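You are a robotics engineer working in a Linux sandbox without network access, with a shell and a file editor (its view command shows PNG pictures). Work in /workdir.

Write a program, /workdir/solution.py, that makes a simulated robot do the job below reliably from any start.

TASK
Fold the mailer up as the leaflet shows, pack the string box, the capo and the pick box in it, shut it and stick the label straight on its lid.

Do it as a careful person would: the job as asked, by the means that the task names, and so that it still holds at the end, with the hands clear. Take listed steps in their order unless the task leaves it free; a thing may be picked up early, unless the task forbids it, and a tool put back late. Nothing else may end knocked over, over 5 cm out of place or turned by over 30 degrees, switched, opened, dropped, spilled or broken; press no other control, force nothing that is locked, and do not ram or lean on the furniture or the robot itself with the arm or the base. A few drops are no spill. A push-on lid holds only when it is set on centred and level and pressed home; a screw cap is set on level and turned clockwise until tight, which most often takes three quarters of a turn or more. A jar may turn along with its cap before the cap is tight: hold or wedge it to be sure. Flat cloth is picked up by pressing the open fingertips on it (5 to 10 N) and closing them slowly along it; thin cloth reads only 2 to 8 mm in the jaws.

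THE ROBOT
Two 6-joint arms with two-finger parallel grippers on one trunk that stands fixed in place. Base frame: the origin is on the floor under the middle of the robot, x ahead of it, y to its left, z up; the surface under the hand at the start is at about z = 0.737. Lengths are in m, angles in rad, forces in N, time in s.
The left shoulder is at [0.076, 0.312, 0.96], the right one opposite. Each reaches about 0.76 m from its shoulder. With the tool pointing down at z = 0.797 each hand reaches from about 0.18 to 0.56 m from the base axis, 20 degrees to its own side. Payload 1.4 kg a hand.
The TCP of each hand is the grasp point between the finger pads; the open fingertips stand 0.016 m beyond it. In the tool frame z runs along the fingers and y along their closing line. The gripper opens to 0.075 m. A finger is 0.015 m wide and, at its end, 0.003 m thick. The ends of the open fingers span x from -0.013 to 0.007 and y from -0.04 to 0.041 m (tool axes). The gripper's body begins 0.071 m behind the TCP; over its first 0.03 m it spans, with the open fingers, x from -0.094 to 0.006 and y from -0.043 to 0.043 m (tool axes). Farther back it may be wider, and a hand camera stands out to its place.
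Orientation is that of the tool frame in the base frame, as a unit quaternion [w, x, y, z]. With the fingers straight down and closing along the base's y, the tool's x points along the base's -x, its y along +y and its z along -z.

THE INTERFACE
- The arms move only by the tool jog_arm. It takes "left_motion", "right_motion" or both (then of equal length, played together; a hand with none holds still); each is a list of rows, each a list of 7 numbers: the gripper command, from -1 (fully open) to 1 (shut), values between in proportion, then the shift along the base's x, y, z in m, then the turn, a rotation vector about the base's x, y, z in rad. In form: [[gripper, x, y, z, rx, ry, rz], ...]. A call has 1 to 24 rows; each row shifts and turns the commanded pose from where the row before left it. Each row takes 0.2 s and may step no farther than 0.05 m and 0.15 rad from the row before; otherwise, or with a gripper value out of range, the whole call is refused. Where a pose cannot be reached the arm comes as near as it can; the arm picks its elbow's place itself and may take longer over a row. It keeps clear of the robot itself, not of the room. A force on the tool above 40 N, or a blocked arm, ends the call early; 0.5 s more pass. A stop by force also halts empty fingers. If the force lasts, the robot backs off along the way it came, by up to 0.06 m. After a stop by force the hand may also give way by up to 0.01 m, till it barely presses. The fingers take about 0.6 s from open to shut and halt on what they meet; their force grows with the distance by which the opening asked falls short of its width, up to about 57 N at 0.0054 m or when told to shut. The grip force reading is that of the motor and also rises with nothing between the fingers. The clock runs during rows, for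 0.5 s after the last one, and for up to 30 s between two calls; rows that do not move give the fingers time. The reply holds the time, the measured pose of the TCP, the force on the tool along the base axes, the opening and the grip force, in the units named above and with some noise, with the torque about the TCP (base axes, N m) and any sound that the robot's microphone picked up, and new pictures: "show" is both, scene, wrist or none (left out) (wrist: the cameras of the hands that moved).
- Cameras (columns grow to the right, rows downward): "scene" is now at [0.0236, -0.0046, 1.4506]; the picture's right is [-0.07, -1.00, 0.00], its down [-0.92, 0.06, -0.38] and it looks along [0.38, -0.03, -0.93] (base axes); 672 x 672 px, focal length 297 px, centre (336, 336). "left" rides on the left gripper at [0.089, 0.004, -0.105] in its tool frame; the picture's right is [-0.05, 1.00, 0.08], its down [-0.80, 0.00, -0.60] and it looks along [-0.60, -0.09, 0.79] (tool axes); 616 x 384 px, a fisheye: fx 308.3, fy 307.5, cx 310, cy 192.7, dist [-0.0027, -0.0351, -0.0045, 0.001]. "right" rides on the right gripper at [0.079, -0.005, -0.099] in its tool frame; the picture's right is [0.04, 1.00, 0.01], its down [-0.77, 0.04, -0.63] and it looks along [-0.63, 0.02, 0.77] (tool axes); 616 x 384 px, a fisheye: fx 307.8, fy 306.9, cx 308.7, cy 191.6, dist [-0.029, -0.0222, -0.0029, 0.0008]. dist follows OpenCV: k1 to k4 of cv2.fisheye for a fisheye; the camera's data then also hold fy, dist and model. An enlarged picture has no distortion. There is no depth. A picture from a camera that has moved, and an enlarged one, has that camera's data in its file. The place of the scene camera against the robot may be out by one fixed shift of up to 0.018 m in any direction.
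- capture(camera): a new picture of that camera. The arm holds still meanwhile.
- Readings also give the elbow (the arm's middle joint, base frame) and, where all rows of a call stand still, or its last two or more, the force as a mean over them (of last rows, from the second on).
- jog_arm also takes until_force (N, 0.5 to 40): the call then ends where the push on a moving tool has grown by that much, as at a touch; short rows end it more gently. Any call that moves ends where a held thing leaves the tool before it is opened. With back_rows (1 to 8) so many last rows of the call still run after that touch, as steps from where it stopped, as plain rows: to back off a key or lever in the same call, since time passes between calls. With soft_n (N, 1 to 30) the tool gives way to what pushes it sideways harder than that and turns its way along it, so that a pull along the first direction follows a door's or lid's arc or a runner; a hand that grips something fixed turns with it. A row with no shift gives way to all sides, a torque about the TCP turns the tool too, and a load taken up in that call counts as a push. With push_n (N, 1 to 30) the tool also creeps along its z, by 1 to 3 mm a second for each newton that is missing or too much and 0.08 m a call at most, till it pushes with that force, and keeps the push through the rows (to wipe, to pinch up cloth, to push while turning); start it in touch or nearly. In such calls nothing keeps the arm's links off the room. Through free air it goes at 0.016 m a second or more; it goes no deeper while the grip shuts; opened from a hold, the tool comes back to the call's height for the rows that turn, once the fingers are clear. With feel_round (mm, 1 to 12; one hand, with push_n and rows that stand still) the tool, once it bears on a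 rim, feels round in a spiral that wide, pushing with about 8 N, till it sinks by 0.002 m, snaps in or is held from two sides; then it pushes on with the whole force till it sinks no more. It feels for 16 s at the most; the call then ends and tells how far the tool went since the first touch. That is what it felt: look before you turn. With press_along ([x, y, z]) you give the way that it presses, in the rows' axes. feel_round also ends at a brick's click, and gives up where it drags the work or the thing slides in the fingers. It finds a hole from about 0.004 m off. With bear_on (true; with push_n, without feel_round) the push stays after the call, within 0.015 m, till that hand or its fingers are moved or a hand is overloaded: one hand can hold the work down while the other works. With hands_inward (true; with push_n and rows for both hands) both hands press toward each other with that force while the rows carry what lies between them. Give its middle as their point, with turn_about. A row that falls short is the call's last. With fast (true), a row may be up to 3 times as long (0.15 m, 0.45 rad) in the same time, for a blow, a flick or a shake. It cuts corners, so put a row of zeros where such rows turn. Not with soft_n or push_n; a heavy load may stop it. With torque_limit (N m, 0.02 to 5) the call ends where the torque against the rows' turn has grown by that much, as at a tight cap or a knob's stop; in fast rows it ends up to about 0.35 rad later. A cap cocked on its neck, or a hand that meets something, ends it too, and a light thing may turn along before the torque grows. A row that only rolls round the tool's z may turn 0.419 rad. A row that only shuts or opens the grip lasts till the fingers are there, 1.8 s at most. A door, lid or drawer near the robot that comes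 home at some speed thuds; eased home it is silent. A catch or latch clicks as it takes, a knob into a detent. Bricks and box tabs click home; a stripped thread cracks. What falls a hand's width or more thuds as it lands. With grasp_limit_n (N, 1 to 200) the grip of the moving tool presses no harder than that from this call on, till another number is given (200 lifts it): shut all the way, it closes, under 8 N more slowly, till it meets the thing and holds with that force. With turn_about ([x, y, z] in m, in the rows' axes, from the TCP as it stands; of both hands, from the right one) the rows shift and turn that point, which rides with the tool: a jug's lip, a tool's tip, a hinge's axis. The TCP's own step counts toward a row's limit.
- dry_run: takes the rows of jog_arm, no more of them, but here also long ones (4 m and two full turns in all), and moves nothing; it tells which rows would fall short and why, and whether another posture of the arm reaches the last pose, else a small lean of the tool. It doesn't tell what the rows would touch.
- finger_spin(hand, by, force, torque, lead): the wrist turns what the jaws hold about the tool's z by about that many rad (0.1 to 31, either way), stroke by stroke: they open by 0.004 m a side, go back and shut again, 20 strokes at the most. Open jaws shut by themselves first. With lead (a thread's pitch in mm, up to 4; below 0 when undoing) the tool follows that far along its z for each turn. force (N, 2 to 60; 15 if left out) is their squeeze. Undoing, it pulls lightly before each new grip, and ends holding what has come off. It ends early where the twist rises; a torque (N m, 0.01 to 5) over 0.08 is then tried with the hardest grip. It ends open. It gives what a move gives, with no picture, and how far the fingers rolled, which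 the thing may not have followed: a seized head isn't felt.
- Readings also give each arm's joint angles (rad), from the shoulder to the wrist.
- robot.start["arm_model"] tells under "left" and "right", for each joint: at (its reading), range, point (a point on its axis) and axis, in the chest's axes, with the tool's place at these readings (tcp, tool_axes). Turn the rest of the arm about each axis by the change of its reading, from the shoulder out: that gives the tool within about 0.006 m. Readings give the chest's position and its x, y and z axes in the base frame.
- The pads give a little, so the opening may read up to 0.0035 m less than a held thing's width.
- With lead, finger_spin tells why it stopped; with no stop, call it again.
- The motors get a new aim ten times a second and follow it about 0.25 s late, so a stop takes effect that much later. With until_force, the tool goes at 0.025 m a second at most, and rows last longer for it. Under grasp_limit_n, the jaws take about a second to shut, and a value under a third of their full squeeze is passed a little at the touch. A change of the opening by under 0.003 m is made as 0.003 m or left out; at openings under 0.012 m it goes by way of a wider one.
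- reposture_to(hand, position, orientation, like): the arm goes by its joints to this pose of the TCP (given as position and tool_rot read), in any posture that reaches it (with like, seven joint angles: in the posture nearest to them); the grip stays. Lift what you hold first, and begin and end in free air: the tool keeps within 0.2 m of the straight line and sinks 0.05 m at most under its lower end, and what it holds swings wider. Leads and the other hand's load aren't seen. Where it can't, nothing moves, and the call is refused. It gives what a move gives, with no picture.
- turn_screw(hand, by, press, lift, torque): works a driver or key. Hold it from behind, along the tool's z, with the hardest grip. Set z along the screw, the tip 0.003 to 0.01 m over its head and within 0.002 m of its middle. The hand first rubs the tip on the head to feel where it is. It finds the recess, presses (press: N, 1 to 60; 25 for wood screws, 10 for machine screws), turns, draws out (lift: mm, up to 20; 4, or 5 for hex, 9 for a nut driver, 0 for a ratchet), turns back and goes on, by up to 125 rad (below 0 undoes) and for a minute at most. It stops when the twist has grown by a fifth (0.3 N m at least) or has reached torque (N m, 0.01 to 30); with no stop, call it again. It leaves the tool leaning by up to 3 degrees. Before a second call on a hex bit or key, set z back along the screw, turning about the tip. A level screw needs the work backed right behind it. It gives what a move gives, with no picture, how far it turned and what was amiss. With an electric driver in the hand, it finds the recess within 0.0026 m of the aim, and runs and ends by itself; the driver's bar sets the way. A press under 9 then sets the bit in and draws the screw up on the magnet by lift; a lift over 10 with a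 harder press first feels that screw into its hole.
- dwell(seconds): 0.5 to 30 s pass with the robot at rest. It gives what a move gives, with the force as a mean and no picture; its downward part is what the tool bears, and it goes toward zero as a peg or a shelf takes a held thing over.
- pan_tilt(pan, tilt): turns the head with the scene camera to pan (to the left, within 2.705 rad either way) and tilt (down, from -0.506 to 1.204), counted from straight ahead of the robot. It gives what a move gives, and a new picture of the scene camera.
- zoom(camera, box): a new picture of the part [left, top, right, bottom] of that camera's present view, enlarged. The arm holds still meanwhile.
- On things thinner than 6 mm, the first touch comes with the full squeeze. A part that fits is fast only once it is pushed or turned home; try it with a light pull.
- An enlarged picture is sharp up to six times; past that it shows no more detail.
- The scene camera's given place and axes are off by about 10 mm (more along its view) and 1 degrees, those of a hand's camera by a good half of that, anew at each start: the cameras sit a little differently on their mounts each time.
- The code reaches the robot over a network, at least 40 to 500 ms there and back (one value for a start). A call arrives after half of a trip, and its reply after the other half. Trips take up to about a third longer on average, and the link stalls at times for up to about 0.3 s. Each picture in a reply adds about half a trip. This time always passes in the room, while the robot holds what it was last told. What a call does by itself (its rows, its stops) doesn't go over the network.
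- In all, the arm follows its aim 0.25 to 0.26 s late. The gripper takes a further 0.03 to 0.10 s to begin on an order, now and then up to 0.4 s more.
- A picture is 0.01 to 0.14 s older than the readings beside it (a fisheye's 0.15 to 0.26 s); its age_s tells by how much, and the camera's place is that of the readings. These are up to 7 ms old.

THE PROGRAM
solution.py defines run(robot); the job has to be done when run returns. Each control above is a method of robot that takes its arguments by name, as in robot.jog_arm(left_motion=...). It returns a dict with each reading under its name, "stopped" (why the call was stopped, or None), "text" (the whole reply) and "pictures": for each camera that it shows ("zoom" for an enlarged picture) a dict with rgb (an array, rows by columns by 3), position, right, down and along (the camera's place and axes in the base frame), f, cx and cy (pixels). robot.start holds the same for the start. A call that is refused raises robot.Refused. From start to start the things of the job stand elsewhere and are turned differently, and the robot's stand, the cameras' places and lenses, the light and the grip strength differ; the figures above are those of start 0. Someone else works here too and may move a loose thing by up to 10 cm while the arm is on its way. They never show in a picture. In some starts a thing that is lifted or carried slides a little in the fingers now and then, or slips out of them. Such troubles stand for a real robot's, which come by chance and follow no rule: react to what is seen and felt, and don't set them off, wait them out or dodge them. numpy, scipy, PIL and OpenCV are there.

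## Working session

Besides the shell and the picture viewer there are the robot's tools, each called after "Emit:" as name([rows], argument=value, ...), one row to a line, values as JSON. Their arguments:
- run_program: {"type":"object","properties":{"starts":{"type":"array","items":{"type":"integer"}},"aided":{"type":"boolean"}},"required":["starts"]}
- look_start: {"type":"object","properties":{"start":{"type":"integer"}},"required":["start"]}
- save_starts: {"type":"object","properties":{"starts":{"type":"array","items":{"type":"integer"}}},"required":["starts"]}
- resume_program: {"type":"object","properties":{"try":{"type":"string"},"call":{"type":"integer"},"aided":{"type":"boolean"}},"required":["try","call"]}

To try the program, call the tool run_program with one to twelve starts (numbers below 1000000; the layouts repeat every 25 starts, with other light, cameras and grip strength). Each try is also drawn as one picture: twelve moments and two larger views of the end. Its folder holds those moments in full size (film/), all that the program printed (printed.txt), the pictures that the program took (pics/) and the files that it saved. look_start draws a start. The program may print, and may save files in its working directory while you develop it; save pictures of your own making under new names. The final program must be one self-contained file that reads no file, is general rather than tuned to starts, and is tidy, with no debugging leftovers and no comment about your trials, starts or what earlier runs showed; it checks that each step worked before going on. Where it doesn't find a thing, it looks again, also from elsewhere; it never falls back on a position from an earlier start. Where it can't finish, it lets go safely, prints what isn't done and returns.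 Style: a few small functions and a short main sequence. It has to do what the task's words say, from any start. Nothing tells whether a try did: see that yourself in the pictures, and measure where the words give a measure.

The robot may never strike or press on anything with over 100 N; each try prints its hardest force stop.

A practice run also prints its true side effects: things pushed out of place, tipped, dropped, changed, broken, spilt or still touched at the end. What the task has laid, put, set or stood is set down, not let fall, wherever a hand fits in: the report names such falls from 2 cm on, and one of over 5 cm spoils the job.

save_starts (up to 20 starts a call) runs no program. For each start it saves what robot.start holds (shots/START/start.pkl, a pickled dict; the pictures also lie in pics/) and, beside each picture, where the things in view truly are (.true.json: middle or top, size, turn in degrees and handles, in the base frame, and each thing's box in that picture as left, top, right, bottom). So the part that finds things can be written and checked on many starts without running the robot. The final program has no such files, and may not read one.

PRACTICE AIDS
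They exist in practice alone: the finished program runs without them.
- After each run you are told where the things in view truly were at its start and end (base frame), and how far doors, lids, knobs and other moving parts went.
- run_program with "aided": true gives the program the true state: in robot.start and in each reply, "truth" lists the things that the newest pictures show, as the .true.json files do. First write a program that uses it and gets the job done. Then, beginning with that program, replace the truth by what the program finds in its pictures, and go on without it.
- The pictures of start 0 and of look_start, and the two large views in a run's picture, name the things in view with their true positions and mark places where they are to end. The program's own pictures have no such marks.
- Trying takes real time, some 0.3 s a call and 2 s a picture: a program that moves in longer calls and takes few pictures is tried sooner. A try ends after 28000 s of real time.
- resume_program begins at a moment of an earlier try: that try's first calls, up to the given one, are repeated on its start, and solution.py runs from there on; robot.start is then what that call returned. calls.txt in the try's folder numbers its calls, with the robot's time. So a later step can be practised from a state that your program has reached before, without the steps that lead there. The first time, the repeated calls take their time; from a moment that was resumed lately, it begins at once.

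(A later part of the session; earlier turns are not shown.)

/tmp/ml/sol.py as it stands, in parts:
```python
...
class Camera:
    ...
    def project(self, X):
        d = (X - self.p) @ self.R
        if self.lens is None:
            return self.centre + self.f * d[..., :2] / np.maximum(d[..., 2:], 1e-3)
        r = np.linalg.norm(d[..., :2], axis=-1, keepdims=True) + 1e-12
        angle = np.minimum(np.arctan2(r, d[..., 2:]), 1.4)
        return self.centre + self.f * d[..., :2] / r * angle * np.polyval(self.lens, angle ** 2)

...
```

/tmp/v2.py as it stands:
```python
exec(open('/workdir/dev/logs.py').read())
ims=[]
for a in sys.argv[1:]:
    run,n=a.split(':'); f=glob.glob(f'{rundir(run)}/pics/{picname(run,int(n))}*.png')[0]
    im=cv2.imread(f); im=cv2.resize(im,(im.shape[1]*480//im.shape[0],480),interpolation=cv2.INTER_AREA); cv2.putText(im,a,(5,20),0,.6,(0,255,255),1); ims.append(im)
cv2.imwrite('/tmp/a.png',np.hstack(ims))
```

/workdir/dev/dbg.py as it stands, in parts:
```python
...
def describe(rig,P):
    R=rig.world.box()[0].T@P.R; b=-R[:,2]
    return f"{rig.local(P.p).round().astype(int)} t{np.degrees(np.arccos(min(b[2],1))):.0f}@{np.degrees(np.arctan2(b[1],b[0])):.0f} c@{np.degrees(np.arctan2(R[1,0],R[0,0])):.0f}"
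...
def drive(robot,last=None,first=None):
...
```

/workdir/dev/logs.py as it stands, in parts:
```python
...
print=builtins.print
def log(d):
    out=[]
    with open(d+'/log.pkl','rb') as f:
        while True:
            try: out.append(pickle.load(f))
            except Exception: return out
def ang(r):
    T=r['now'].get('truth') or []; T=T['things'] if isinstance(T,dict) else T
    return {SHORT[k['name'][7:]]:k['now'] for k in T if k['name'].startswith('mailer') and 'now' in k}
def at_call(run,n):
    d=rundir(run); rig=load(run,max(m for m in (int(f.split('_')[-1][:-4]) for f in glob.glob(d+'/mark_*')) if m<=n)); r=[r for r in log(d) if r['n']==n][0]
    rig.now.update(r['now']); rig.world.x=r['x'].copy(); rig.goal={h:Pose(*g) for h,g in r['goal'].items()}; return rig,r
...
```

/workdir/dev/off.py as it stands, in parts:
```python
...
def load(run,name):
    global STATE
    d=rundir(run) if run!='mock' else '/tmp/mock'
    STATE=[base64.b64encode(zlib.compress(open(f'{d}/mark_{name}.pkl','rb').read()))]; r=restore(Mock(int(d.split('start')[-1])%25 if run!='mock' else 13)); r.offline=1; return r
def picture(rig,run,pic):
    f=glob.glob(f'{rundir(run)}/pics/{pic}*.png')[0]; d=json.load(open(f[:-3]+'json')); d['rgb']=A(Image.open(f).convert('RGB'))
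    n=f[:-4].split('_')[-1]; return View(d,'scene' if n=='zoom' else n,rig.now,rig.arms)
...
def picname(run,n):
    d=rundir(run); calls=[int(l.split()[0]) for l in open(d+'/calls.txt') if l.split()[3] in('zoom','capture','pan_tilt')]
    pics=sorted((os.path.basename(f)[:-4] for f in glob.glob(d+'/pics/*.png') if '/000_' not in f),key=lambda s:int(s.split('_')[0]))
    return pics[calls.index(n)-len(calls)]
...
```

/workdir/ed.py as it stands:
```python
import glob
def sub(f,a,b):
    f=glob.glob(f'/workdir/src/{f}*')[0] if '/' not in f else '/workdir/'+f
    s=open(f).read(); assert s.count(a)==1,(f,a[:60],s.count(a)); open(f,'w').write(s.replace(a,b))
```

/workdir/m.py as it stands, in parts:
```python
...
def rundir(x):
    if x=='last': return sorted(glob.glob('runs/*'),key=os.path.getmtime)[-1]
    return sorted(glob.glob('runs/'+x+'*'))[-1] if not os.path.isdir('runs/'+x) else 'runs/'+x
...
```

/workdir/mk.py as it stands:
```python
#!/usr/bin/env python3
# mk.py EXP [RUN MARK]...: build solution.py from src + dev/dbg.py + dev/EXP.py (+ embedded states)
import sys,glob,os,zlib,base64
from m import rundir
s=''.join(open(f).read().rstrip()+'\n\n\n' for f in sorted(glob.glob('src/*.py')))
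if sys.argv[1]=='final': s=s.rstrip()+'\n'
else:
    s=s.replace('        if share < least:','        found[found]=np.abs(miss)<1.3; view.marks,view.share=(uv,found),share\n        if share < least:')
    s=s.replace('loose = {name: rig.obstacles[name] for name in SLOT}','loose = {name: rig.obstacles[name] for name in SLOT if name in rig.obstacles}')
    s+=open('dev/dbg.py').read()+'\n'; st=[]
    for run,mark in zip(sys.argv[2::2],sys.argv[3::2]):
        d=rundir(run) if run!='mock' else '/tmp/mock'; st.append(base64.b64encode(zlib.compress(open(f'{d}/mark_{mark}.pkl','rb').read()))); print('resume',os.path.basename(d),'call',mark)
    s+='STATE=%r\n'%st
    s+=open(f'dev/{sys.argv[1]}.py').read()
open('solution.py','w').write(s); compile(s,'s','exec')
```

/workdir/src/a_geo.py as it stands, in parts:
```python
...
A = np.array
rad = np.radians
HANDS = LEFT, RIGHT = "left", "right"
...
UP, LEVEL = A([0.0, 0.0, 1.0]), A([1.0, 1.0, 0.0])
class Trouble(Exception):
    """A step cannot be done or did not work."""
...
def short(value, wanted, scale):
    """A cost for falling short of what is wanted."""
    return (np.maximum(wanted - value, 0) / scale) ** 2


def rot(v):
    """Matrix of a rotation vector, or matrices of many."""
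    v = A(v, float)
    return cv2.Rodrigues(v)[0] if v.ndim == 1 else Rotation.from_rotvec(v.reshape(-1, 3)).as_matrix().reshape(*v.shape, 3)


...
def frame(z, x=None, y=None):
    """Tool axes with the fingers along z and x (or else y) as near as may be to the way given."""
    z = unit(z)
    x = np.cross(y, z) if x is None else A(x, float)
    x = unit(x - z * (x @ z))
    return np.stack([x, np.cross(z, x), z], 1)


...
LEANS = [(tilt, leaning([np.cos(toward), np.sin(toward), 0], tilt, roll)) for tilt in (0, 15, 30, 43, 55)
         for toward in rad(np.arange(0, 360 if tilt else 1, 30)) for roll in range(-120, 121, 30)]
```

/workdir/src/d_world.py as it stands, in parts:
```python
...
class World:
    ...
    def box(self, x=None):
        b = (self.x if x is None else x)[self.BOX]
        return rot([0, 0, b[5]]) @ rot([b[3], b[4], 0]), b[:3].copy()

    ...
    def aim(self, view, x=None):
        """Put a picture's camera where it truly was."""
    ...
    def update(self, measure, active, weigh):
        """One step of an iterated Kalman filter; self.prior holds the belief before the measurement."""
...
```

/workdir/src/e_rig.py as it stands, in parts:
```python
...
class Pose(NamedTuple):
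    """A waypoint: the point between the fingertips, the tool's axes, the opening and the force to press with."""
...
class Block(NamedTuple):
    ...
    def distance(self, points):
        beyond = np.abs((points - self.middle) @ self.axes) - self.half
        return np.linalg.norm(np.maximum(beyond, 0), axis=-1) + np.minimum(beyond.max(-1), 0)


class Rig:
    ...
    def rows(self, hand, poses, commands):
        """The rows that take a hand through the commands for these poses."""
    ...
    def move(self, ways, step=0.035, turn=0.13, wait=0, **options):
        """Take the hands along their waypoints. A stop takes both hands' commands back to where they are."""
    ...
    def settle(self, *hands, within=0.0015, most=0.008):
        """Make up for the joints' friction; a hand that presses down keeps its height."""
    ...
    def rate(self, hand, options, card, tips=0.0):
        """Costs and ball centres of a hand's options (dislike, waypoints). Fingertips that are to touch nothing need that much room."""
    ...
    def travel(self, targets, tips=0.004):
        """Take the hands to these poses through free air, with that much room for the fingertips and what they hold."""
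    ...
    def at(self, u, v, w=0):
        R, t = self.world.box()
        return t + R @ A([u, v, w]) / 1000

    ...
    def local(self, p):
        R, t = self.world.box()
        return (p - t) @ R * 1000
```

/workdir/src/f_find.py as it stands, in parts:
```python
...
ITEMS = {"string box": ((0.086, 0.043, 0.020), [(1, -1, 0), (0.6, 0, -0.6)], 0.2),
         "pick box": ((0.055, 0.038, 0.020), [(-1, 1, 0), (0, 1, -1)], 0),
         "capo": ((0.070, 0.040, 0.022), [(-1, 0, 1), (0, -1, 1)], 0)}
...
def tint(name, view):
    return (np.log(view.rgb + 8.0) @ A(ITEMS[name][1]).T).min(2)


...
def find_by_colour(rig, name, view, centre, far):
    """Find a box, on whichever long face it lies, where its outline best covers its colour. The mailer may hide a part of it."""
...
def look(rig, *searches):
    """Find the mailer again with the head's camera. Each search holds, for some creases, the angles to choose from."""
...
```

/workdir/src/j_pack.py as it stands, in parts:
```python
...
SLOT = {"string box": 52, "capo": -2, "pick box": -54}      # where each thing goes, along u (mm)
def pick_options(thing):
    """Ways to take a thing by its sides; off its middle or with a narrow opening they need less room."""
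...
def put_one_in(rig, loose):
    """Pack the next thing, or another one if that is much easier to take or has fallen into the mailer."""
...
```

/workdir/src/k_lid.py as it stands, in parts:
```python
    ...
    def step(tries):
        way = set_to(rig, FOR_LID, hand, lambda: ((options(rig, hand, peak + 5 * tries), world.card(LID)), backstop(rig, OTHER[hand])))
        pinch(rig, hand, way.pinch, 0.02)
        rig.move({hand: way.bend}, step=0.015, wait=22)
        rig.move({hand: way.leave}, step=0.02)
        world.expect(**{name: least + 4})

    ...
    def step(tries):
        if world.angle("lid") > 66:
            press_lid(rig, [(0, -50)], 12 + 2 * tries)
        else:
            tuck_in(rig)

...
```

```bash
cd /workdir && sed -n '600,604p;636,640p;672,676p' runs/137_start164/calls.txt | tr '\n' ';'; echo; ls runs/137_start164/pics | grep -c png; sed -n '41,50p' dev/off.py | cut -c1-220; for d in runs/1[0-3][0-9]_start*; do r=$(basename $d); [ -f $d/log.pkl ] && ./tr $r 2>/dev/null | sed -n '/sticking the label on 0/,$p' | grep -A1 MOVE | grep done | sed "s/^/$r /"; done | cut -c1-60 | awk '{split($4,a,"[F/]"); if (a[2]>=9 && a[3]>=9) print}' | tail -12
```

```text
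600 1131.7 s jog_arm;601 1131.8 s zoom;602 1132.7 s zoom;603 1133.1 s zoom;604 1143.2 s jog_arm;636 1175.1 s jog_arm;637 1175.2 s zoom;638 1176.2 s zoom;639 1176.5 s zoom;640 1186.5 s jog_arm;672 1218.3 s jog_arm;673 1218.3 s zoom;674 1219.3 s zoom;675 1219.7 s zoom;676 1229.6 s jog_arm;
140
def picname(run,n):
    d=rundir(run); calls=[int(l.split()[0]) for l in open(d+'/calls.txt') if l.split()[3] in('zoom','capture','pan_tilt')]
    pics=sorted((os.path.basename(f)[:-4] for f in glob.glob(d+'/pics/*.png') if '/000_' not in f),key=lambda s:int(s.split('_')[0]))
    return pics[calls.index(n)-len(calls)]
def sheet(ims,cols,w):
    ims=[cv2.resize(i,(w,i.shape[0]*w//i.shape[1]),interpolation=cv2.INTER_AREA) for i in ims]; h=max(i.shape[0] for i in ims)
    M=np.zeros((h*-(-len(ims)//cols),w*cols,3),np.uint8)
    for k,i in enumerate(ims): M[k//cols*h:k//cols*h+i.shape[0],k%cols*w:k%cols*w+w]=i if i.ndim==3 else i[...,None]
    Image.fromarray(M).save('/tmp/a.png')
124_start105 838 done F11/13 err [-18 2 2] 
124_start106 819 done F11/11 err [-23 -10 -7] 
124_start107 735 done F12/10 err [-28 4 -2] 
124_start109 735 done F10/13 err [-13 3 -2] 
124_start112 758 done F10/13 err [-30 14 0] 
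124_start113 696 done F10/11 err [-25 -2 -7] wingR=89
124_start117 880 done F11/11 err [-17 4 1] 
124_start117 910 done F10/11 err [-2 21 3] 
126_start104 760 done F13/15 err [-19 17 -4] 
130_start129 766 done F13/12 err [-14 3 0] 
135_start162 764 done F13/14 err [-19 8 -2] wingL=89
135_start169 745 done F13/12 err [-3 19 0] lid=91
```

```bash
cd /workdir && cat > /tmp/p13.py <<'E'
exec(open('/workdir/dev/logs.py').read())
ims=[]
for n in (603,639,675):
    rig,r=at_call('137_start164',n); v=rig.world.aim(picture(rig,'137_start164',picname('137_start164',n)))
    b=find_by_colour(rig,'string box',v,rig.at(7,3),.3); print(n,np.round(rig.local(b.middle)),b.half*2000,np.degrees(np.arctan2(b.axes[1,0],b.axes[0,0])))
    c=tint('string box',v); print('  p95 %.2f max %.2f'%(np.percentile(c,95),np.percentile(c,99.9))); c=np.clip((c-max(.05,np.percentile(c,95)))/.2,0,1)
    im=v.rgb[...,::-1].copy()
    for q in v.project(b.middle+A(list(product((-1,1),repeat=3)))*b.half@b.axes.T): cv2.circle(im,tuple(map(int,q)),2,(0,255,0),-1)
    k=im.shape[0]//4; ims.append(np.vstack([cv2.resize(i[k:-k,k:-k],(400,400)) for i in (im,cv2.cvtColor(np.uint8(c*255),cv2.COLOR_GRAY2BGR))]))
cv2.imwrite('/tmp/a.png',np.hstack(ims))
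E
python3 /tmp/p13.py
```

```text
Traceback (most recent call last):
  File "/tmp/p13.py", line 5, in <module>
    b=find_by_colour(rig,'string box',v,rig.at(7,3),.3); print(n,np.round(rig.local(b.middle)),b.half*2000,np.degrees(np.arctan2(b.axes[1,0],b.axes[0,0])))
                                                                                    ^^^^^^^^
AttributeError: 'NoneType' object has no attribute 'middle'
```

View /tmp/a.png

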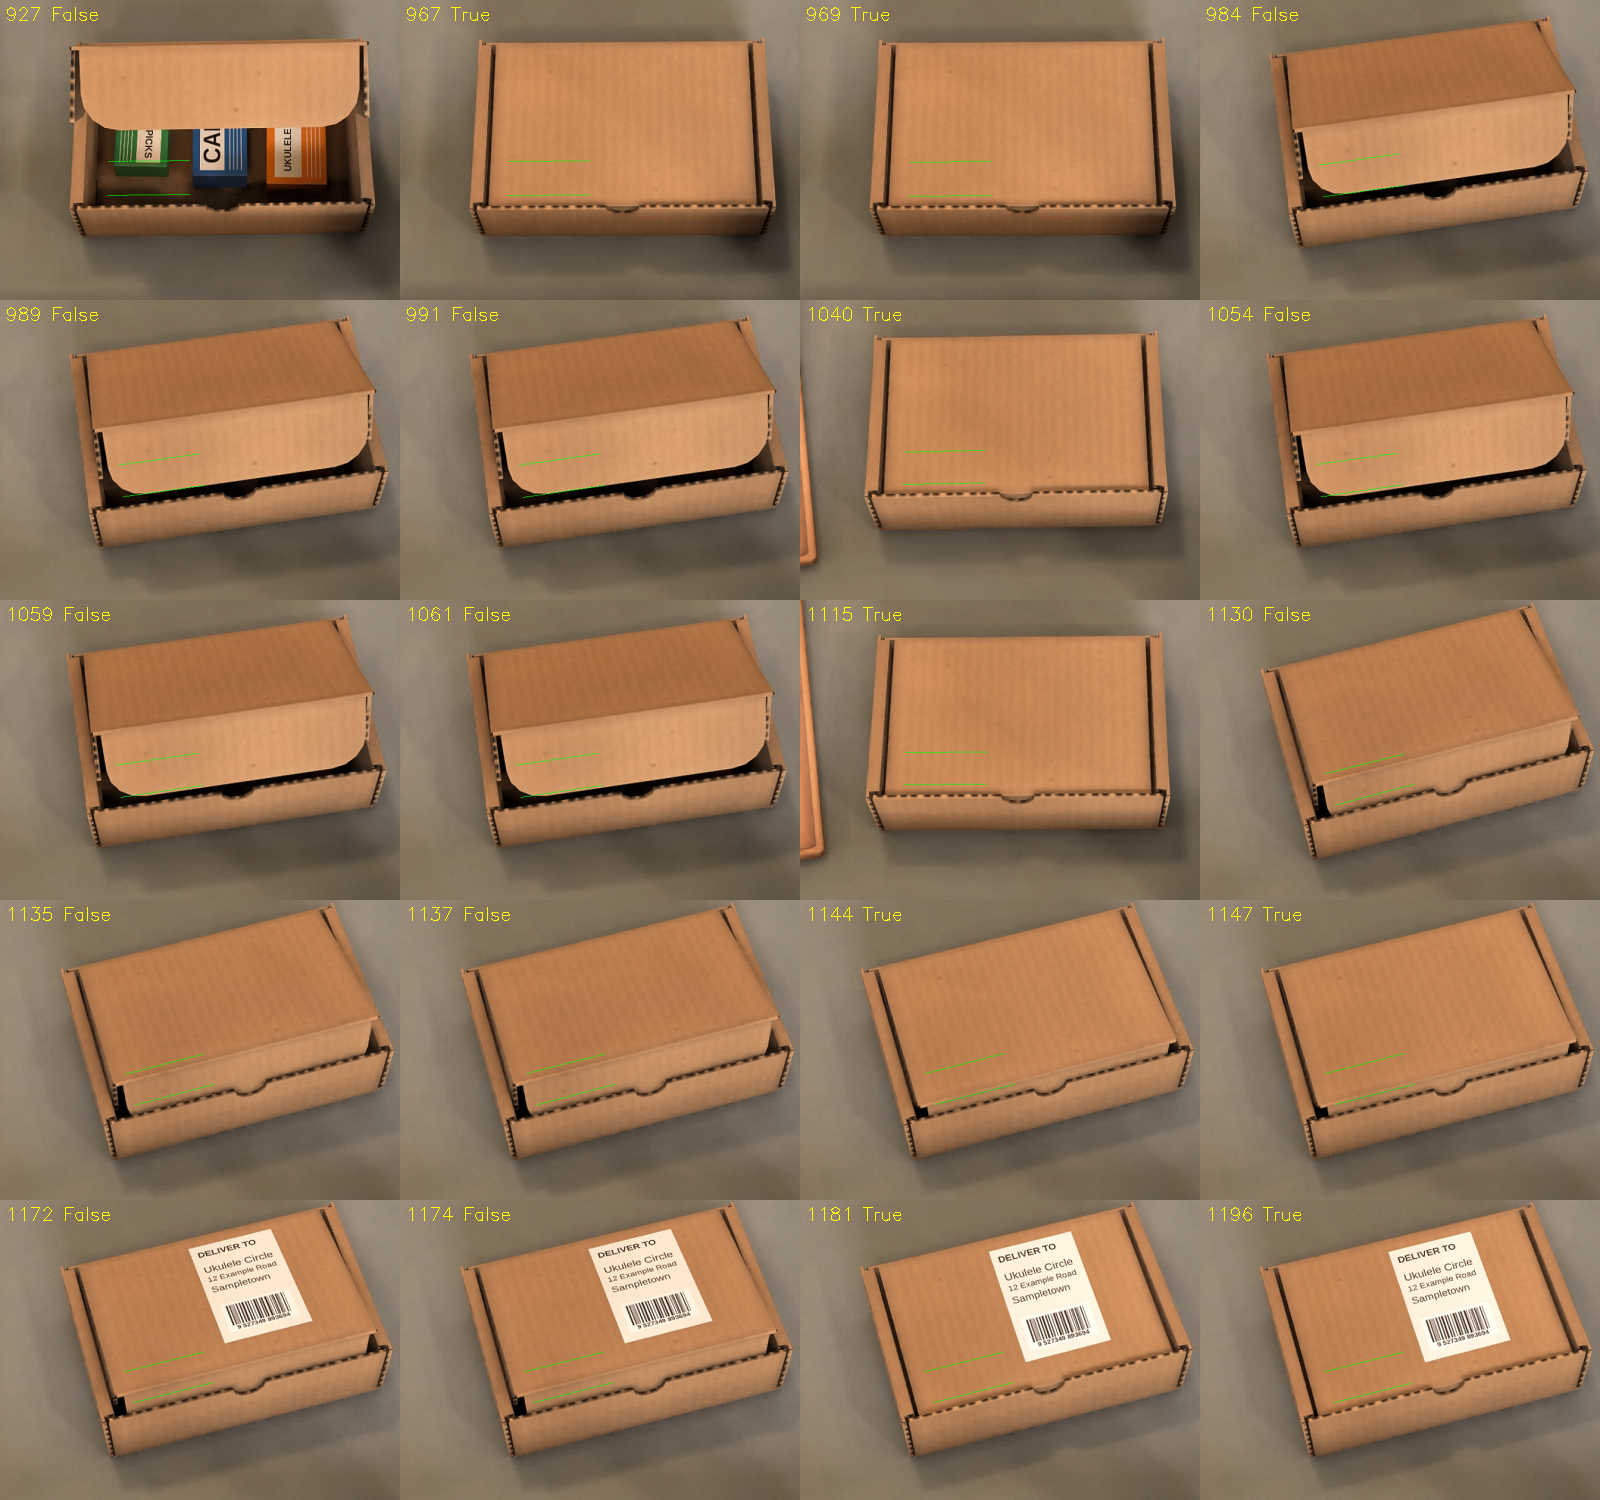

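```bash
cd /workdir && sed -i 's/(603,639,675)/(601,637,673)/' /tmp/p13.py && python3 /tmp/p13.py && cp /tmp/a.png /tmp/b.png; grep -l find_by_colour /tmp/*.py dev/*.py
```

```text
601 [15. -0. 21.] [86. 20. 43.] 25.0
  p95 0.34 max 0.83
637 [13. 12. 10.] [86. 43. 20.] 15.000000000000002
  p95 0.28 max 0.83
673 [13. 12. 10.] [86. 43. 20.] 15.000000000000002
  p95 0.28 max 0.83
/tmp/e7.py
/tmp/fc.py
/tmp/p12.py
/tmp/p13.py
/tmp/t3.py
```

View /tmp/b.png

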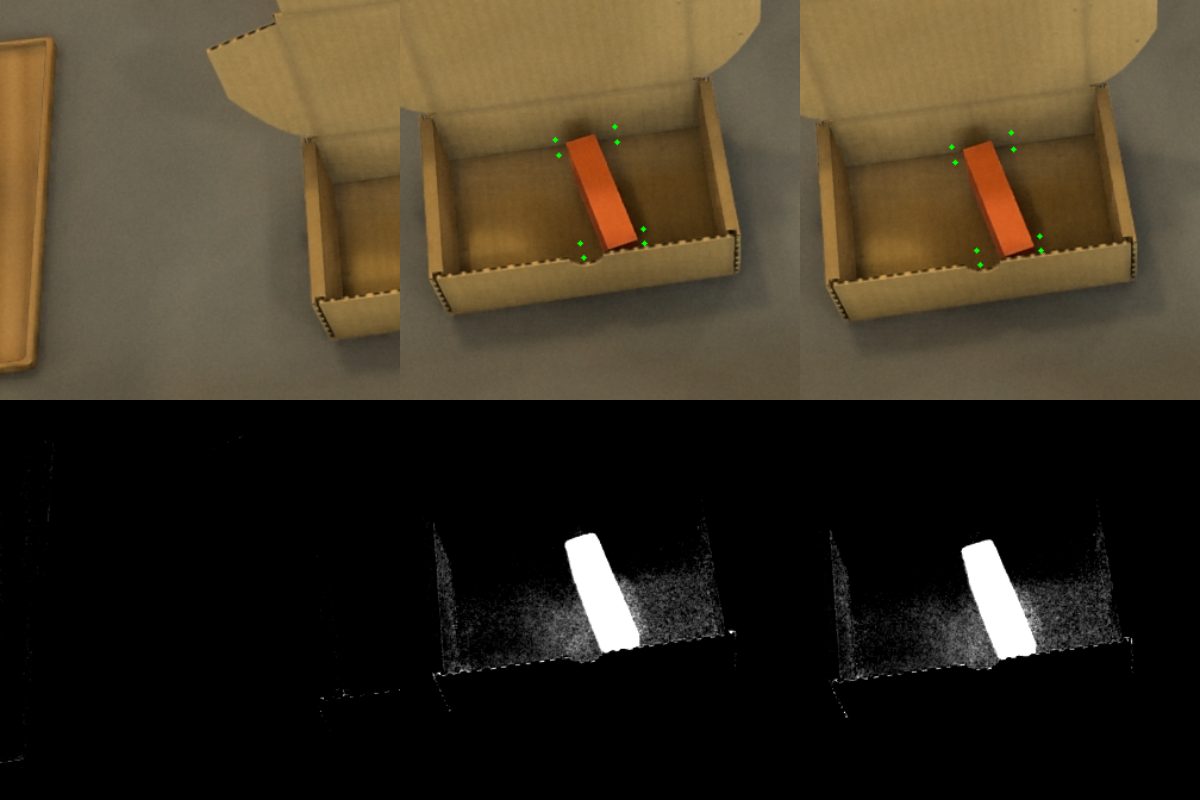

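```bash
cd /workdir && cat > /tmp/e3.py <<'E'
from ed import sub
sub('f_','''    colour = np.clip((colour - max(0.05, np.percentile(colour, 95))) / 0.2, 0, 1)
''','''    colour = np.clip((colour - max(0.05, np.percentile(colour, (95, 99.9)) @ [0.7, 0.3])) / 0.15, 0, 1)
''')
sub('f_','''            outline = (corners - corners[:, 2:] * sight / sight[2])[:, :2] / step
''','''            outline = ((corners + sight) / (1 + corners[:, 2:] / sight[2]) - sight)[:, :2] / step
''')
E
cat /tmp/fc.py | cut -c1-250; timeout 100 python3 /tmp/fc.py 2>&1 | tail -14 | cut -c1-150; PYTHONPATH=. python3 /tmp/e3.py; python3 /tmp/p13.py | grep -v p95;  timeout 100 python3 /tmp/fc.py 2>&1 | tail -14 | cut -c1-150
```

```text
def find_by_colour(rig, name, view, centre, far):
    """Find a box, on whichever long face it lies, where its outline best covers its colour. The mailer may hide a part of it."""
    colour, size, step = tint(name, view), A(ITEMS[name][0]), 0.002
    colour = np.clip((colour - max(0.05, np.percentile(colour, 95))) / 0.2, 0, 1)
    for reach in (far, 0.09):
        (grid, plan), sight, found = from_above(view, colour, centre, reach, step), centre - view.p, []
        hidden = 1.0 * (rig.world.card_along(view.p, grid.reshape(-1, 3)).reshape(plan.shape) < 0.98)
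        for turn, half in product(rot(np.outer(rad(np.arange(-90, 90, 5)), UP)), (size / 2, size[[0, 2, 1]] / 2)):
            corners = A(list(product((-1, 1), (-1, 1), (0, 2)))) * half @ turn.T
            outline = (corners - corners[:, 2:] * sight / sight[2])[:, :2] / step
            shape = cv2.fillConvexPoly(np.zeros((81, 81)), cv2.convexHull(np.int32(outline + 40.5)), 1)
            around = cv2.dilate(shape, disc(15)) - cv2.dilate(shape, disc(5))
            score = cv2.filter2D(plan, -1, shape - 2 * around) / np.sqrt(cv2.filter2D(1 - 0.7 * hidden, -1, shape))
            found.append((score.max(), Block(grid.reshape(-1, 3)[score.argmax()] + UP * half, turn, half)))
        score, box = max(found, key=lambda f: f[0])
        centre = box.middle - UP * box.half
    return score,box


601 [14. -4. 21.] [86. 20. 43.] 19.999999999999996
637 [14. -4. 21.] [86. 20. 43.] 19.999999999999996
673 [14. -4. 21.] [86. 20. 43.] 19.999999999999996
```

```bash
cd /workdir && cat > /tmp/p14.py <<'E'
exec(open('/workdir/dev/logs.py').read())
import re
for run in sys.argv[1:]:
    run=run.split('/')[-1]
    if not os.path.exists(rundir(run)+'/log.pkl'): continue
    txt=os.popen(f'/workdir/tr {run}').read(); L={r['n']:r for r in log(rundir(run))}
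    for m in re.finditer(r'^(\d+) - shutting the lid (\d)(.*?)^(\d+) flush',txt,re.M|re.S):
        a,b=int(m[1]),int(m[4]); T={}; rows=[]
        for n in range(a,b):
            if n in L:
                T.update(ang(L[n])); g=max(L[n]['goal'][h][2] for h in HANDS); rows.append((round(g*1000),T.get('lid',0),T.get('tuck',0)))
        k=[i for i,r in enumerate(rows) if r[0]==36]
        if not k: continue
        s=[i for i,r in enumerate(rows) if r[0]==55]; e=[i for i,r in enumerate(rows) if r[0]==29]
        f=lambda i:'%3.0f/%3.0f'%rows[i][1:]
        print(run[:3],run[9:],m[2],'CATCH' if 'catches' in m[3] else '     ','start',f(s[1]),'push',f(k[0]-3),f(k[0]-2),f(k[0]-1),'close',f(k[0]),'lower',e and f(e[0]-1),'ins',e and f(e[0]),e and f(e[-1]),'max %.0f'%max(r[1] for r in rows))
E
python3 /tmp/p14.py 137_start164 runs/135_* runs/131_* runs/130_*
```

```text
137 164 0 CATCH start   1/ 47 push  32/ 98  31/118  25/125 close  24/133 lower  51/128 ins  49/139  72/137 max 72
137 164 1 CATCH start  40/ 82 push  36/117  34/123  33/123 close  34/129 lower  52/128 ins  50/145  70/138 max 71
137 164 2       start  42/ 84 push  41/107  39/116  36/121 close  40/128 lower  62/119 ins  62/126  74/126 max 75
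137 164 3 CATCH start  45/ 84 push  41/120  39/129  38/130 close  38/134 lower  53/126 ins  54/138  68/137 max 72
137 164 4 CATCH start  45/ 84 push  41/122  40/130  39/132 close  38/136 lower  53/127 ins  54/136  73/136 max 73
137 164 5 CATCH start  45/ 84 push  44/110  44/120  45/125 close  44/128 lower  54/125 ins  54/139  74/139 max 74
135 162 0       start   1/ 46 push  25/ 85  29/100  34/119 close  29/122 lower  47/129 ins  44/137  69/141 max 91
135 163 0       start   0/ 45 push  26/ 78  30/ 95  29/119 close  24/128 lower  48/133 ins  46/143  67/142 max 91
135 165 0       start  -1/ 46 push  31/ 95  28/121  26/123 close  23/125 lower  47/130 ins  43/138  69/140 max 91
135 166 0 CATCH start   2/ 46 push  34/ 81  36/109  23/131 close  10/137 lower  27/137 ins  22/146  38/148 max 38
135 166 1 CATCH start  16/ 88 push  14/104  16/105  16/105 close  14/106 lower [] ins [] [] max 32
135 166 2       start  19/ 88 push  27/ 98  26/113  23/123 close  23/131 lower  45/134 ins  47/145  72/146 max 91
135 167 0 CATCH start   2/ 45 push  28/ 80  34/ 98  28/125 close  20/138 lower  36/139 ins  27/150  52/154 max 54
135 167 1       start  30/ 92 push  33/104  32/114  30/123 close  30/126 lower  48/130 ins  46/143  69/143 max 91
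135 167 0       start  54/ 92 push  52/121  49/132  48/135 close  47/138 lower  52/129 ins  53/139  74/138 max 91
135 167 0       start  56/ 92 push  55/119  53/129  53/133 close  51/137 lower  52/128 ins  53/140  75/139 max 91
135 168 0       start   0/ 46 push  27/ 77  34/ 89  35/115 close  34/117 lower  49/131 ins  44/140  66/142 max 88
135 169 0       start  -1/ 47 push  26/ 85  31/106  26/125 close  19/134 lower  49/130 ins  47/138  71/141 max 91
135 170 0       start   1/ 46 push  29/ 83  34/102  30/120 close  25/128 lower  48/130 ins  45/142  72/141 max 91
135 171 0       start   1/ 46 push  27/ 77  31/ 89  34/121 close  26/123 lower  48/131 ins  46/139  71/142 max 91
135 172 0       start  -1/ 46 push  28/103  35/101  56/101 close  60/104 lower  70/ 96 ins  72/100  83/ 95 max 92
131 125 0       start   1/ 45 push  29/ 76  34/ 93  35/121 close  28/125 lower  47/134 ins  44/144  71/144 max 90
131 126 0       start   1/ 44 push  30/ 77  38/ 96  39/116 close  35/119 lower  49/129 ins  47/140  71/138 max 91
131 128 0       start  -1/ 46 push  35/ 99  36/ 98  47/102 close  65/107 lower  69/ 97 ins  70/103  86/101 max 92
131 130 0       start   1/ 46 push  26/ 79  32/ 98  33/114 close  31/118 lower  50/128 ins  46/137  73/137 max 91
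131 131 0       start  -0/ 46 push  28/ 87  33/108  31/122 close  25/126 lower  48/131 ins  44/140  66/143 max 91
131 132 0       start  -0/ 47 push  24/ 90  28/108  24/126 close  19/133 lower  50/127 ins  49/137  66/134 max 91
131 134 0       start   1/ 46 push  26/ 88  31/104  33/122 close  27/125 lower  50/126 ins  49/136  73/137 max 91
131 136 0       start   0/ 45 push  32/ 92  34/111  29/122 close  25/129 lower  52/127 ins  48/136  70/139 max 91
131 137 0       start   0/ 47 push  25/ 87  29/104  23/125 close  21/133 lower  52/129 ins  51/139  69/136 max 91
131 138 0       start   1/ 47 push  26/ 82  30/ 98  28/120 close  23/129 lower  49/130 ins  46/138  72/139 max 91
131 139 0       start   2/ 45 push  33/ 80  37/103  34/117 close  30/121 lower  48/129 ins  45/138  66/143 max 91
130 126 0       start   1/ 45 push  33/ 76  39/110  39/116 close  19/137 lower  40/139 ins  29/146  52/151 max 64
130 126 1       start  31/ 88 push  35/101  35/114  35/118 close  33/121 lower  49/128 ins  51/140  72/140 max 91
130 126 0       start  55/ 90 push  56/107  55/116  54/120 close  52/124 lower  54/121 ins  54/132  70/133 max 91
130 127 0       start   0/ 46 push  27/ 89  31/111  26/123 close  21/131 lower  49/128 ins  47/137  73/138 max 91
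130 129 0       start   1/ 46 push  27/ 86  33/103  27/123 close  21/130 lower  48/127 ins  47/139  68/138 max 91
130 133 0       start   1/ 45 push  32/ 76  36/101  31/120 close  21/130 lower  48/128 ins  46/140  70/139 max 91
130 140 0       start   1/ 44 push  30/ 66  37/ 73  40/100 close  38/111 lower  60/113 ins  60/122  77/123 max 91
130 141 0       start   1/ 46 push  29/ 83  36/105  27/129 close  20/138 lower  44/138 ins  39/146  65/149 max 89
130 142 0       start   2/ 45 push  26/ 81  33/ 94  32/119 close  28/124 lower  49/128 ins  46/141  73/138 max 91
130 144 0       start   1/ 45 push  25/ 71  28/ 91  34/113 close  23/129 lower  50/124 ins  49/133  71/134 max 91
130 147 0       start   1/ 46 push  35/100  46/101  71/104 close  57/120 lower  71/101 ins  70/109  86/109 max 91
130 149 0       start   1/ 47 push  28/ 83  36/105  31/122 close  23/130 lower  49/131 ins  46/142  69/141 max 91
```

```bash
cd /workdir && cat > /tmp/e4.py <<'E'
from ed import sub
sub('j_','''def packing_plans(rig, name, loose):
    """Costs, hands and ways to take a thing so that it can be set down in the mailer, where that is now or after a move."""
    obstacles, card, picks = rig.obstacles, rig.world.card(), list(pick_options(loose[name]))
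    packed = {k: Block(rig.at(u, 6, 11), frame(UP, x=rig.way(0, 1)), A(ITEMS[k][0]) / 2) for k, u in SLOT.items()}
    rig.obstacles = {k: block for k, block in {**packed, **obstacles, **loose}.items() if k not in (name, "tray")}
    rated = {hand: rig.rate(hand, picks, card)[0] for hand in HANDS}
    rig.obstacles = obstacles
''','''@contextmanager
def among_others(rig, name, loose):
    """Let the hands touch this thing, and none of the other two, packed or not."""
    obstacles = rig.obstacles
    packed = {k: Block(rig.at(u, 6, 11), frame(UP, x=rig.way(0, 1)), A(ITEMS[k][0]) / 2) for k, u in SLOT.items()}
    rig.obstacles = {k: block for k, block in {**packed, **obstacles, **loose}.items() if k not in (name, "tray")}
    yield
    rig.obstacles = obstacles


def lay_flat_options(rig, thing):
    """Ways to tip a thing that stands on its edge onto its face, to a side where it has room."""
    (middle, axes, half), card = thing, rig.world.card()
    walls, top = card[card[:, 2] > rig.at(0, 0, 8)[2]], middle + UP * (half[2] - 0.007)
    for away in (axes[:, 1], -axes[:, 1]):
        lying = Block(middle + away * (half[1] + half[2]), axes, half[[0, 2, 2]])
        room = min(lying.distance(walls).min(), rig.room(lying.middle) - half[2], -rig.table.distance(lying.middle) - half[0])
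        for tilt, R in LEANS:
            yield short(room, 0.008, 0.002) + (tilt / 20) ** 2, [
                Pose(top + away * far + UP * high, R) for far, high in ((-0.027, 0.06), (-0.027, 0), (0.015, 0), (0, 0.06))]


def lay_flat(rig, name, loose):
    """On its edge a thing would stand in the tuck flap's way."""
    with among_others(rig, name, loose):
        options = list(lay_flat_options(rig, loose[name]))
        costs = {hand: rig.rate(hand, options, rig.world.card())[0] for hand in HANDS}
    hand = min(HANDS, key=lambda h: costs[h].min())
    if costs[hand].min() == np.inf:
        raise Trouble(f"no hand reaches the {name}")
    way = options[costs[hand].argmin()][1]
    rig.travel({hand: way[0]})
    rig.settle(hand)
    rig.move({hand: way}, step=0.007)


def packing_plans(rig, name, loose):
    """Costs, hands and ways to take a thing so that it can be set down in the mailer, where that is now or after a move."""
    card, picks = rig.world.card(), list(pick_options(loose[name]))
    with among_others(rig, name, loose):
        rated = {hand: rig.rate(hand, picks, card)[0] for hand in HANDS}
''')
sub('j_','''    def all_are_in(_):
        look(rig)''','''    def step(_):
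        on_edge = [name for name, thing in loose.items() if thing.half[2] > thing.half[1]]
        if on_edge:
            lay_flat(rig, on_edge[0], loose)
        else:
            put_one_in(rig, loose)

    def all_are_in(_):
        look(rig)''')
sub('j_','"packing", lambda _: put_one_in(rig, loose), all_are_in, 12)','"packing", step, all_are_in, 12)')
sub('a_','import suppress','import contextmanager, suppress')
E
PYTHONPATH=. python3 /tmp/e4.py; cat > /tmp/p15.py <<'E'
exec(open('/workdir/dev/logs.py').read())
import time
rig=load('135_start164',572); w=rig.world; rig.obstacles.pop('string box')
for u,v,yaw in ((14,-4,100),(60,0,90),(0,20,0),(-200,0,30),(-140,-20,90),(-30,-20,20)):
    loose={'string box':Block(rig.at(u,v,21.5),w.box()[0]@rot(UP*rad(yaw)),A([43,10,21.5])/1000),**{k:rig.obstacles[k] for k in ('capo','pick box')}}
    t=time.time()
    with among_others(rig,'string box',loose):
        o=list(lay_flat_options(rig,loose['string box'])); c={h:rig.rate(h,o,w.card())[0] for h in HANDS}
    h=min(HANDS,key=lambda h:c[h].min()); way=o[c[h].argmin()][1]; print(u,v,yaw,h,'%.0f'%c[h].min(),describe(rig,way[1]),describe(rig,way[2]),'%.1fs'%(time.time()-t))
E
python3 /tmp/p15.py; cat > dev/pk2.py <<'E'
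def run(robot):
    rig=drive(robot,last='packing')
E
./mk.py pk2 135_start164 572
```

```text
14 -4 100 left 1 [-13  -9  36] t15@-129 c@170 [29 -1 36] t15@-129 c@170 0.5s
60 0 90 right 2 [87  0 36] t15@-99 c@20 [45  0 36] t15@-99 c@20 0.5s
0 20 0 left 2 [ 0 47 36] t30@-99 c@171 [ 0  5 36] t30@-99 c@171 0.5s
-200 0 30 left 0 [-186  -23   36] t0@-180 c@-69 [-208   13   36] t0@-180 c@-69 0.4s
-140 -20 90 left 1 [-113  -20   36] t15@171 c@-9 [-155  -20   36] t15@171 c@-9 0.5s
-30 -20 20 right 4 [-21 -45  36] t15@-39 c@22 [-35  -6  36] t15@-39 c@22 0.5s
resume 135_start164 call 572
```

Emit:
resume_program(try="135_start164", call=572, aided=true)

```text
start 164: the program ran to its end; ended at 1313 s after 158 calls; force stops 0; side effects: none; picture: runs/138_start164/film.png
truly, at the start (base frame, m): mailer middle [0.393, 0.112, 0.737], turned -103.0 degrees; string box middle [0.386, 0.468, 0.751], turned -85.0 degrees; mailer inside top [0.397, 0.111, 0.739], turned -103.0 degrees; capo middle [0.468, 0.479, 0.752], turned -82.0 degrees; pick box middle [0.541, 0.51, 0.751], turned 87.0 degrees; label middle [0.551, -0.199, 0.811], turned -84.0 degrees; mailer right front ear middle [0.28, 0.012, 0.737], turned to -0.0 degrees (shut 90.0, open 0.0); mailer front wall middle [0.306, 0.132, 0.737], turned to 0.0 degrees (shut 90.0, open 0.0); mailer right outer wall middle [0.365, -0.011, 0.737], turned to 0.0 degrees (shut 90.0, open 0.0); mailer right wall top middle [0.358, -0.041, 0.737], turned to 0.0 degrees (shut 90.0, open 0.0); mailer right inner wall middle [0.351, -0.071, 0.737], turned to 0.0 degrees (shut 90.0, open 0.0); mailer right back ear middle [0.451, -0.026, 0.737], turned to 0.0 degrees (shut 90.0, open 0.0); mailer left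 front ear middle [0.334, 0.25, 0.737], turned to -0.0 degrees (shut 90.0, open 0.0); mailer back wall middle [0.48, 0.092, 0.737], turned to -0.0 degrees (shut 90.0, open 0.0); black player clock key middle [0.089, 0.862, 0.779], slid to -0.0 (shut 0.0, open 0.003); clock reset key middle [0.04, 0.843, 0.777], slid to -0.0 (shut 0.0, open 0.003)
truly, at the end (base frame, m): mailer middle [0.442, 0.092, 0.737], turned -81.0 degrees; string box middle [0.451, 0.043, 0.749], turned -169.0 degrees; mailer inside top [0.446, 0.093, 0.739], turned -81.0 degrees; capo middle [0.448, 0.096, 0.75], turned -170.0 degrees; pick box middle [0.441, 0.148, 0.749], turned 9.0 degrees; label middle [0.551, -0.199, 0.811], turned -84.0 degrees; empty can middle [0.197, -0.571, 0.95], turned -174.0 degrees; empty can middle [0.113, -0.58, 0.95], turned -174.0 degrees; spares tray middle [0.468, 0.479, 0.741], turned -82.0 degrees; label feeder middle [0.589, -0.195, 0.773], turned -84.0 degrees; mailer left lid wing middle [0.487, 0.208, 0.854], turned to -0.0 degrees (shut 90.0, open 0.0); mailer left wall top middle [0.427, 0.186, 0.792], turned to 91.8 degrees (shut 90.0, open 0.0); mailer left front ear middle [0.393, 0.18, 0.764], turned to 89.5 degrees (shut 90.0, open 0.0); mailer left outer wall middle [0.426, 0.189, 0.765], turned to 89.5 degrees (shut 90.0, open 0.0); mailer left inner wall middle [0.428, 0.182, 0.765], turned to 87.5 degrees (shut 90.0, open 0.0); black player clock key middle [0.089, 0.862, 0.779], slid to -0.0 (shut 0.0, open 0.003)
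truly, parts that move: mailer right front ear turns from 90 (shut) to 0 (open) degrees: -0 at the start, -0 to 89.5 on the way, 89.5 at the end; mailer front wall turns from 90 (shut) to 0 (open) degrees: 0 at the start, 0 to 89.3 on the way, 89.3 at the end; mailer right outer wall turns from 90 (shut) to 0 (open) degrees: 0 at the start, 0 to 89.6 on the way, 89.5 at the end; mailer right wall top turns from 90 (shut) to 0 (open) degrees: 0 at the start, 0 to 81.3 on the way, 81.3 at the end; mailer right inner wall turns from 90 (shut) to 0 (open) degrees: 0 at the start, 0 to 97.9 on the way, 97.8 at the end; mailer right back ear turns from 90 (shut) to 0 (open) degrees: 0 at the start, 0 to 0 on the way, 0 at the end; mailer left front ear turns from 90 (shut) to 0 (open) degrees: -0 at the start, -0 to 89.5 on the way, 89.5 at the end; mailer back wall turns from 90 (shut) to 0 (open) degrees: -0 at the start, -0 to 89.3 on the way, 89.3 at the end
```

```bash
cd /workdir; ./tr 138_start164 | cut -c1-160; n=$(grep zoom runs/138_start164/calls.txt | tail -1 | cut -d' ' -f1); m=$(./tr 138_start164 | grep look | sed -n 2p | cut -d' ' -f1); python3 /tmp/v2.py 138_start164:573 138_start164:$m 138_start164:$n
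```

```text
573 look (0.441 0.094 -81) bearL=90 fearL=90 innerL=88~96 outerL=90 topL=92~84
603 - packing 0
610 done F2/2 back=89 front=89 innerR=98 outerR=90 topR=81
612 look (0.441 0.094 -81) innerL=88~96 topL=92~84
641 - packing 1
641 pick string box r off 0 gap 55 [46 1 7] t36@-89 c@-74
644 packing: it is not seen where it was
646 done F1/3 fearR=90
648 look (0.441 0.094 -81) innerL=88~96 topL=92~84
677 - packing 1
677 pick string box r off 0 gap 55 [45 3 7] t36@-89 c@-74
685 carry cost 45 top 142
690 done F2/2 
692 look (0.441 0.092 -80) innerL=88~96 topL=92~84
693 slot True [50. 1. 12.] yaw 92 tilt 180
695 - packing 2
695 pick capo l off 0 gap 68 [-377 89 11] t35@-1 c@-1
703 carry cost 22 top 130
709 done F2/1 
711 look (0.441 0.092 -80) innerL=88~96 topL=92~84
712 slot True [-3. 6. 13.] yaw 91 tilt 0
713 - packing 3
713 pick pick box l off 0 gap 66 [-396 166 11] t35@-12 c@-12
721 carry cost 22 top 130
727 done F2/2 
729 look (0.441 0.092 -80) innerL=88~96 topL=92~84
730 slot True [-55. 8. 12.] yaw 90 tilt 0
730 END ok t=1312 real 305 cpu 55 MB 231
```

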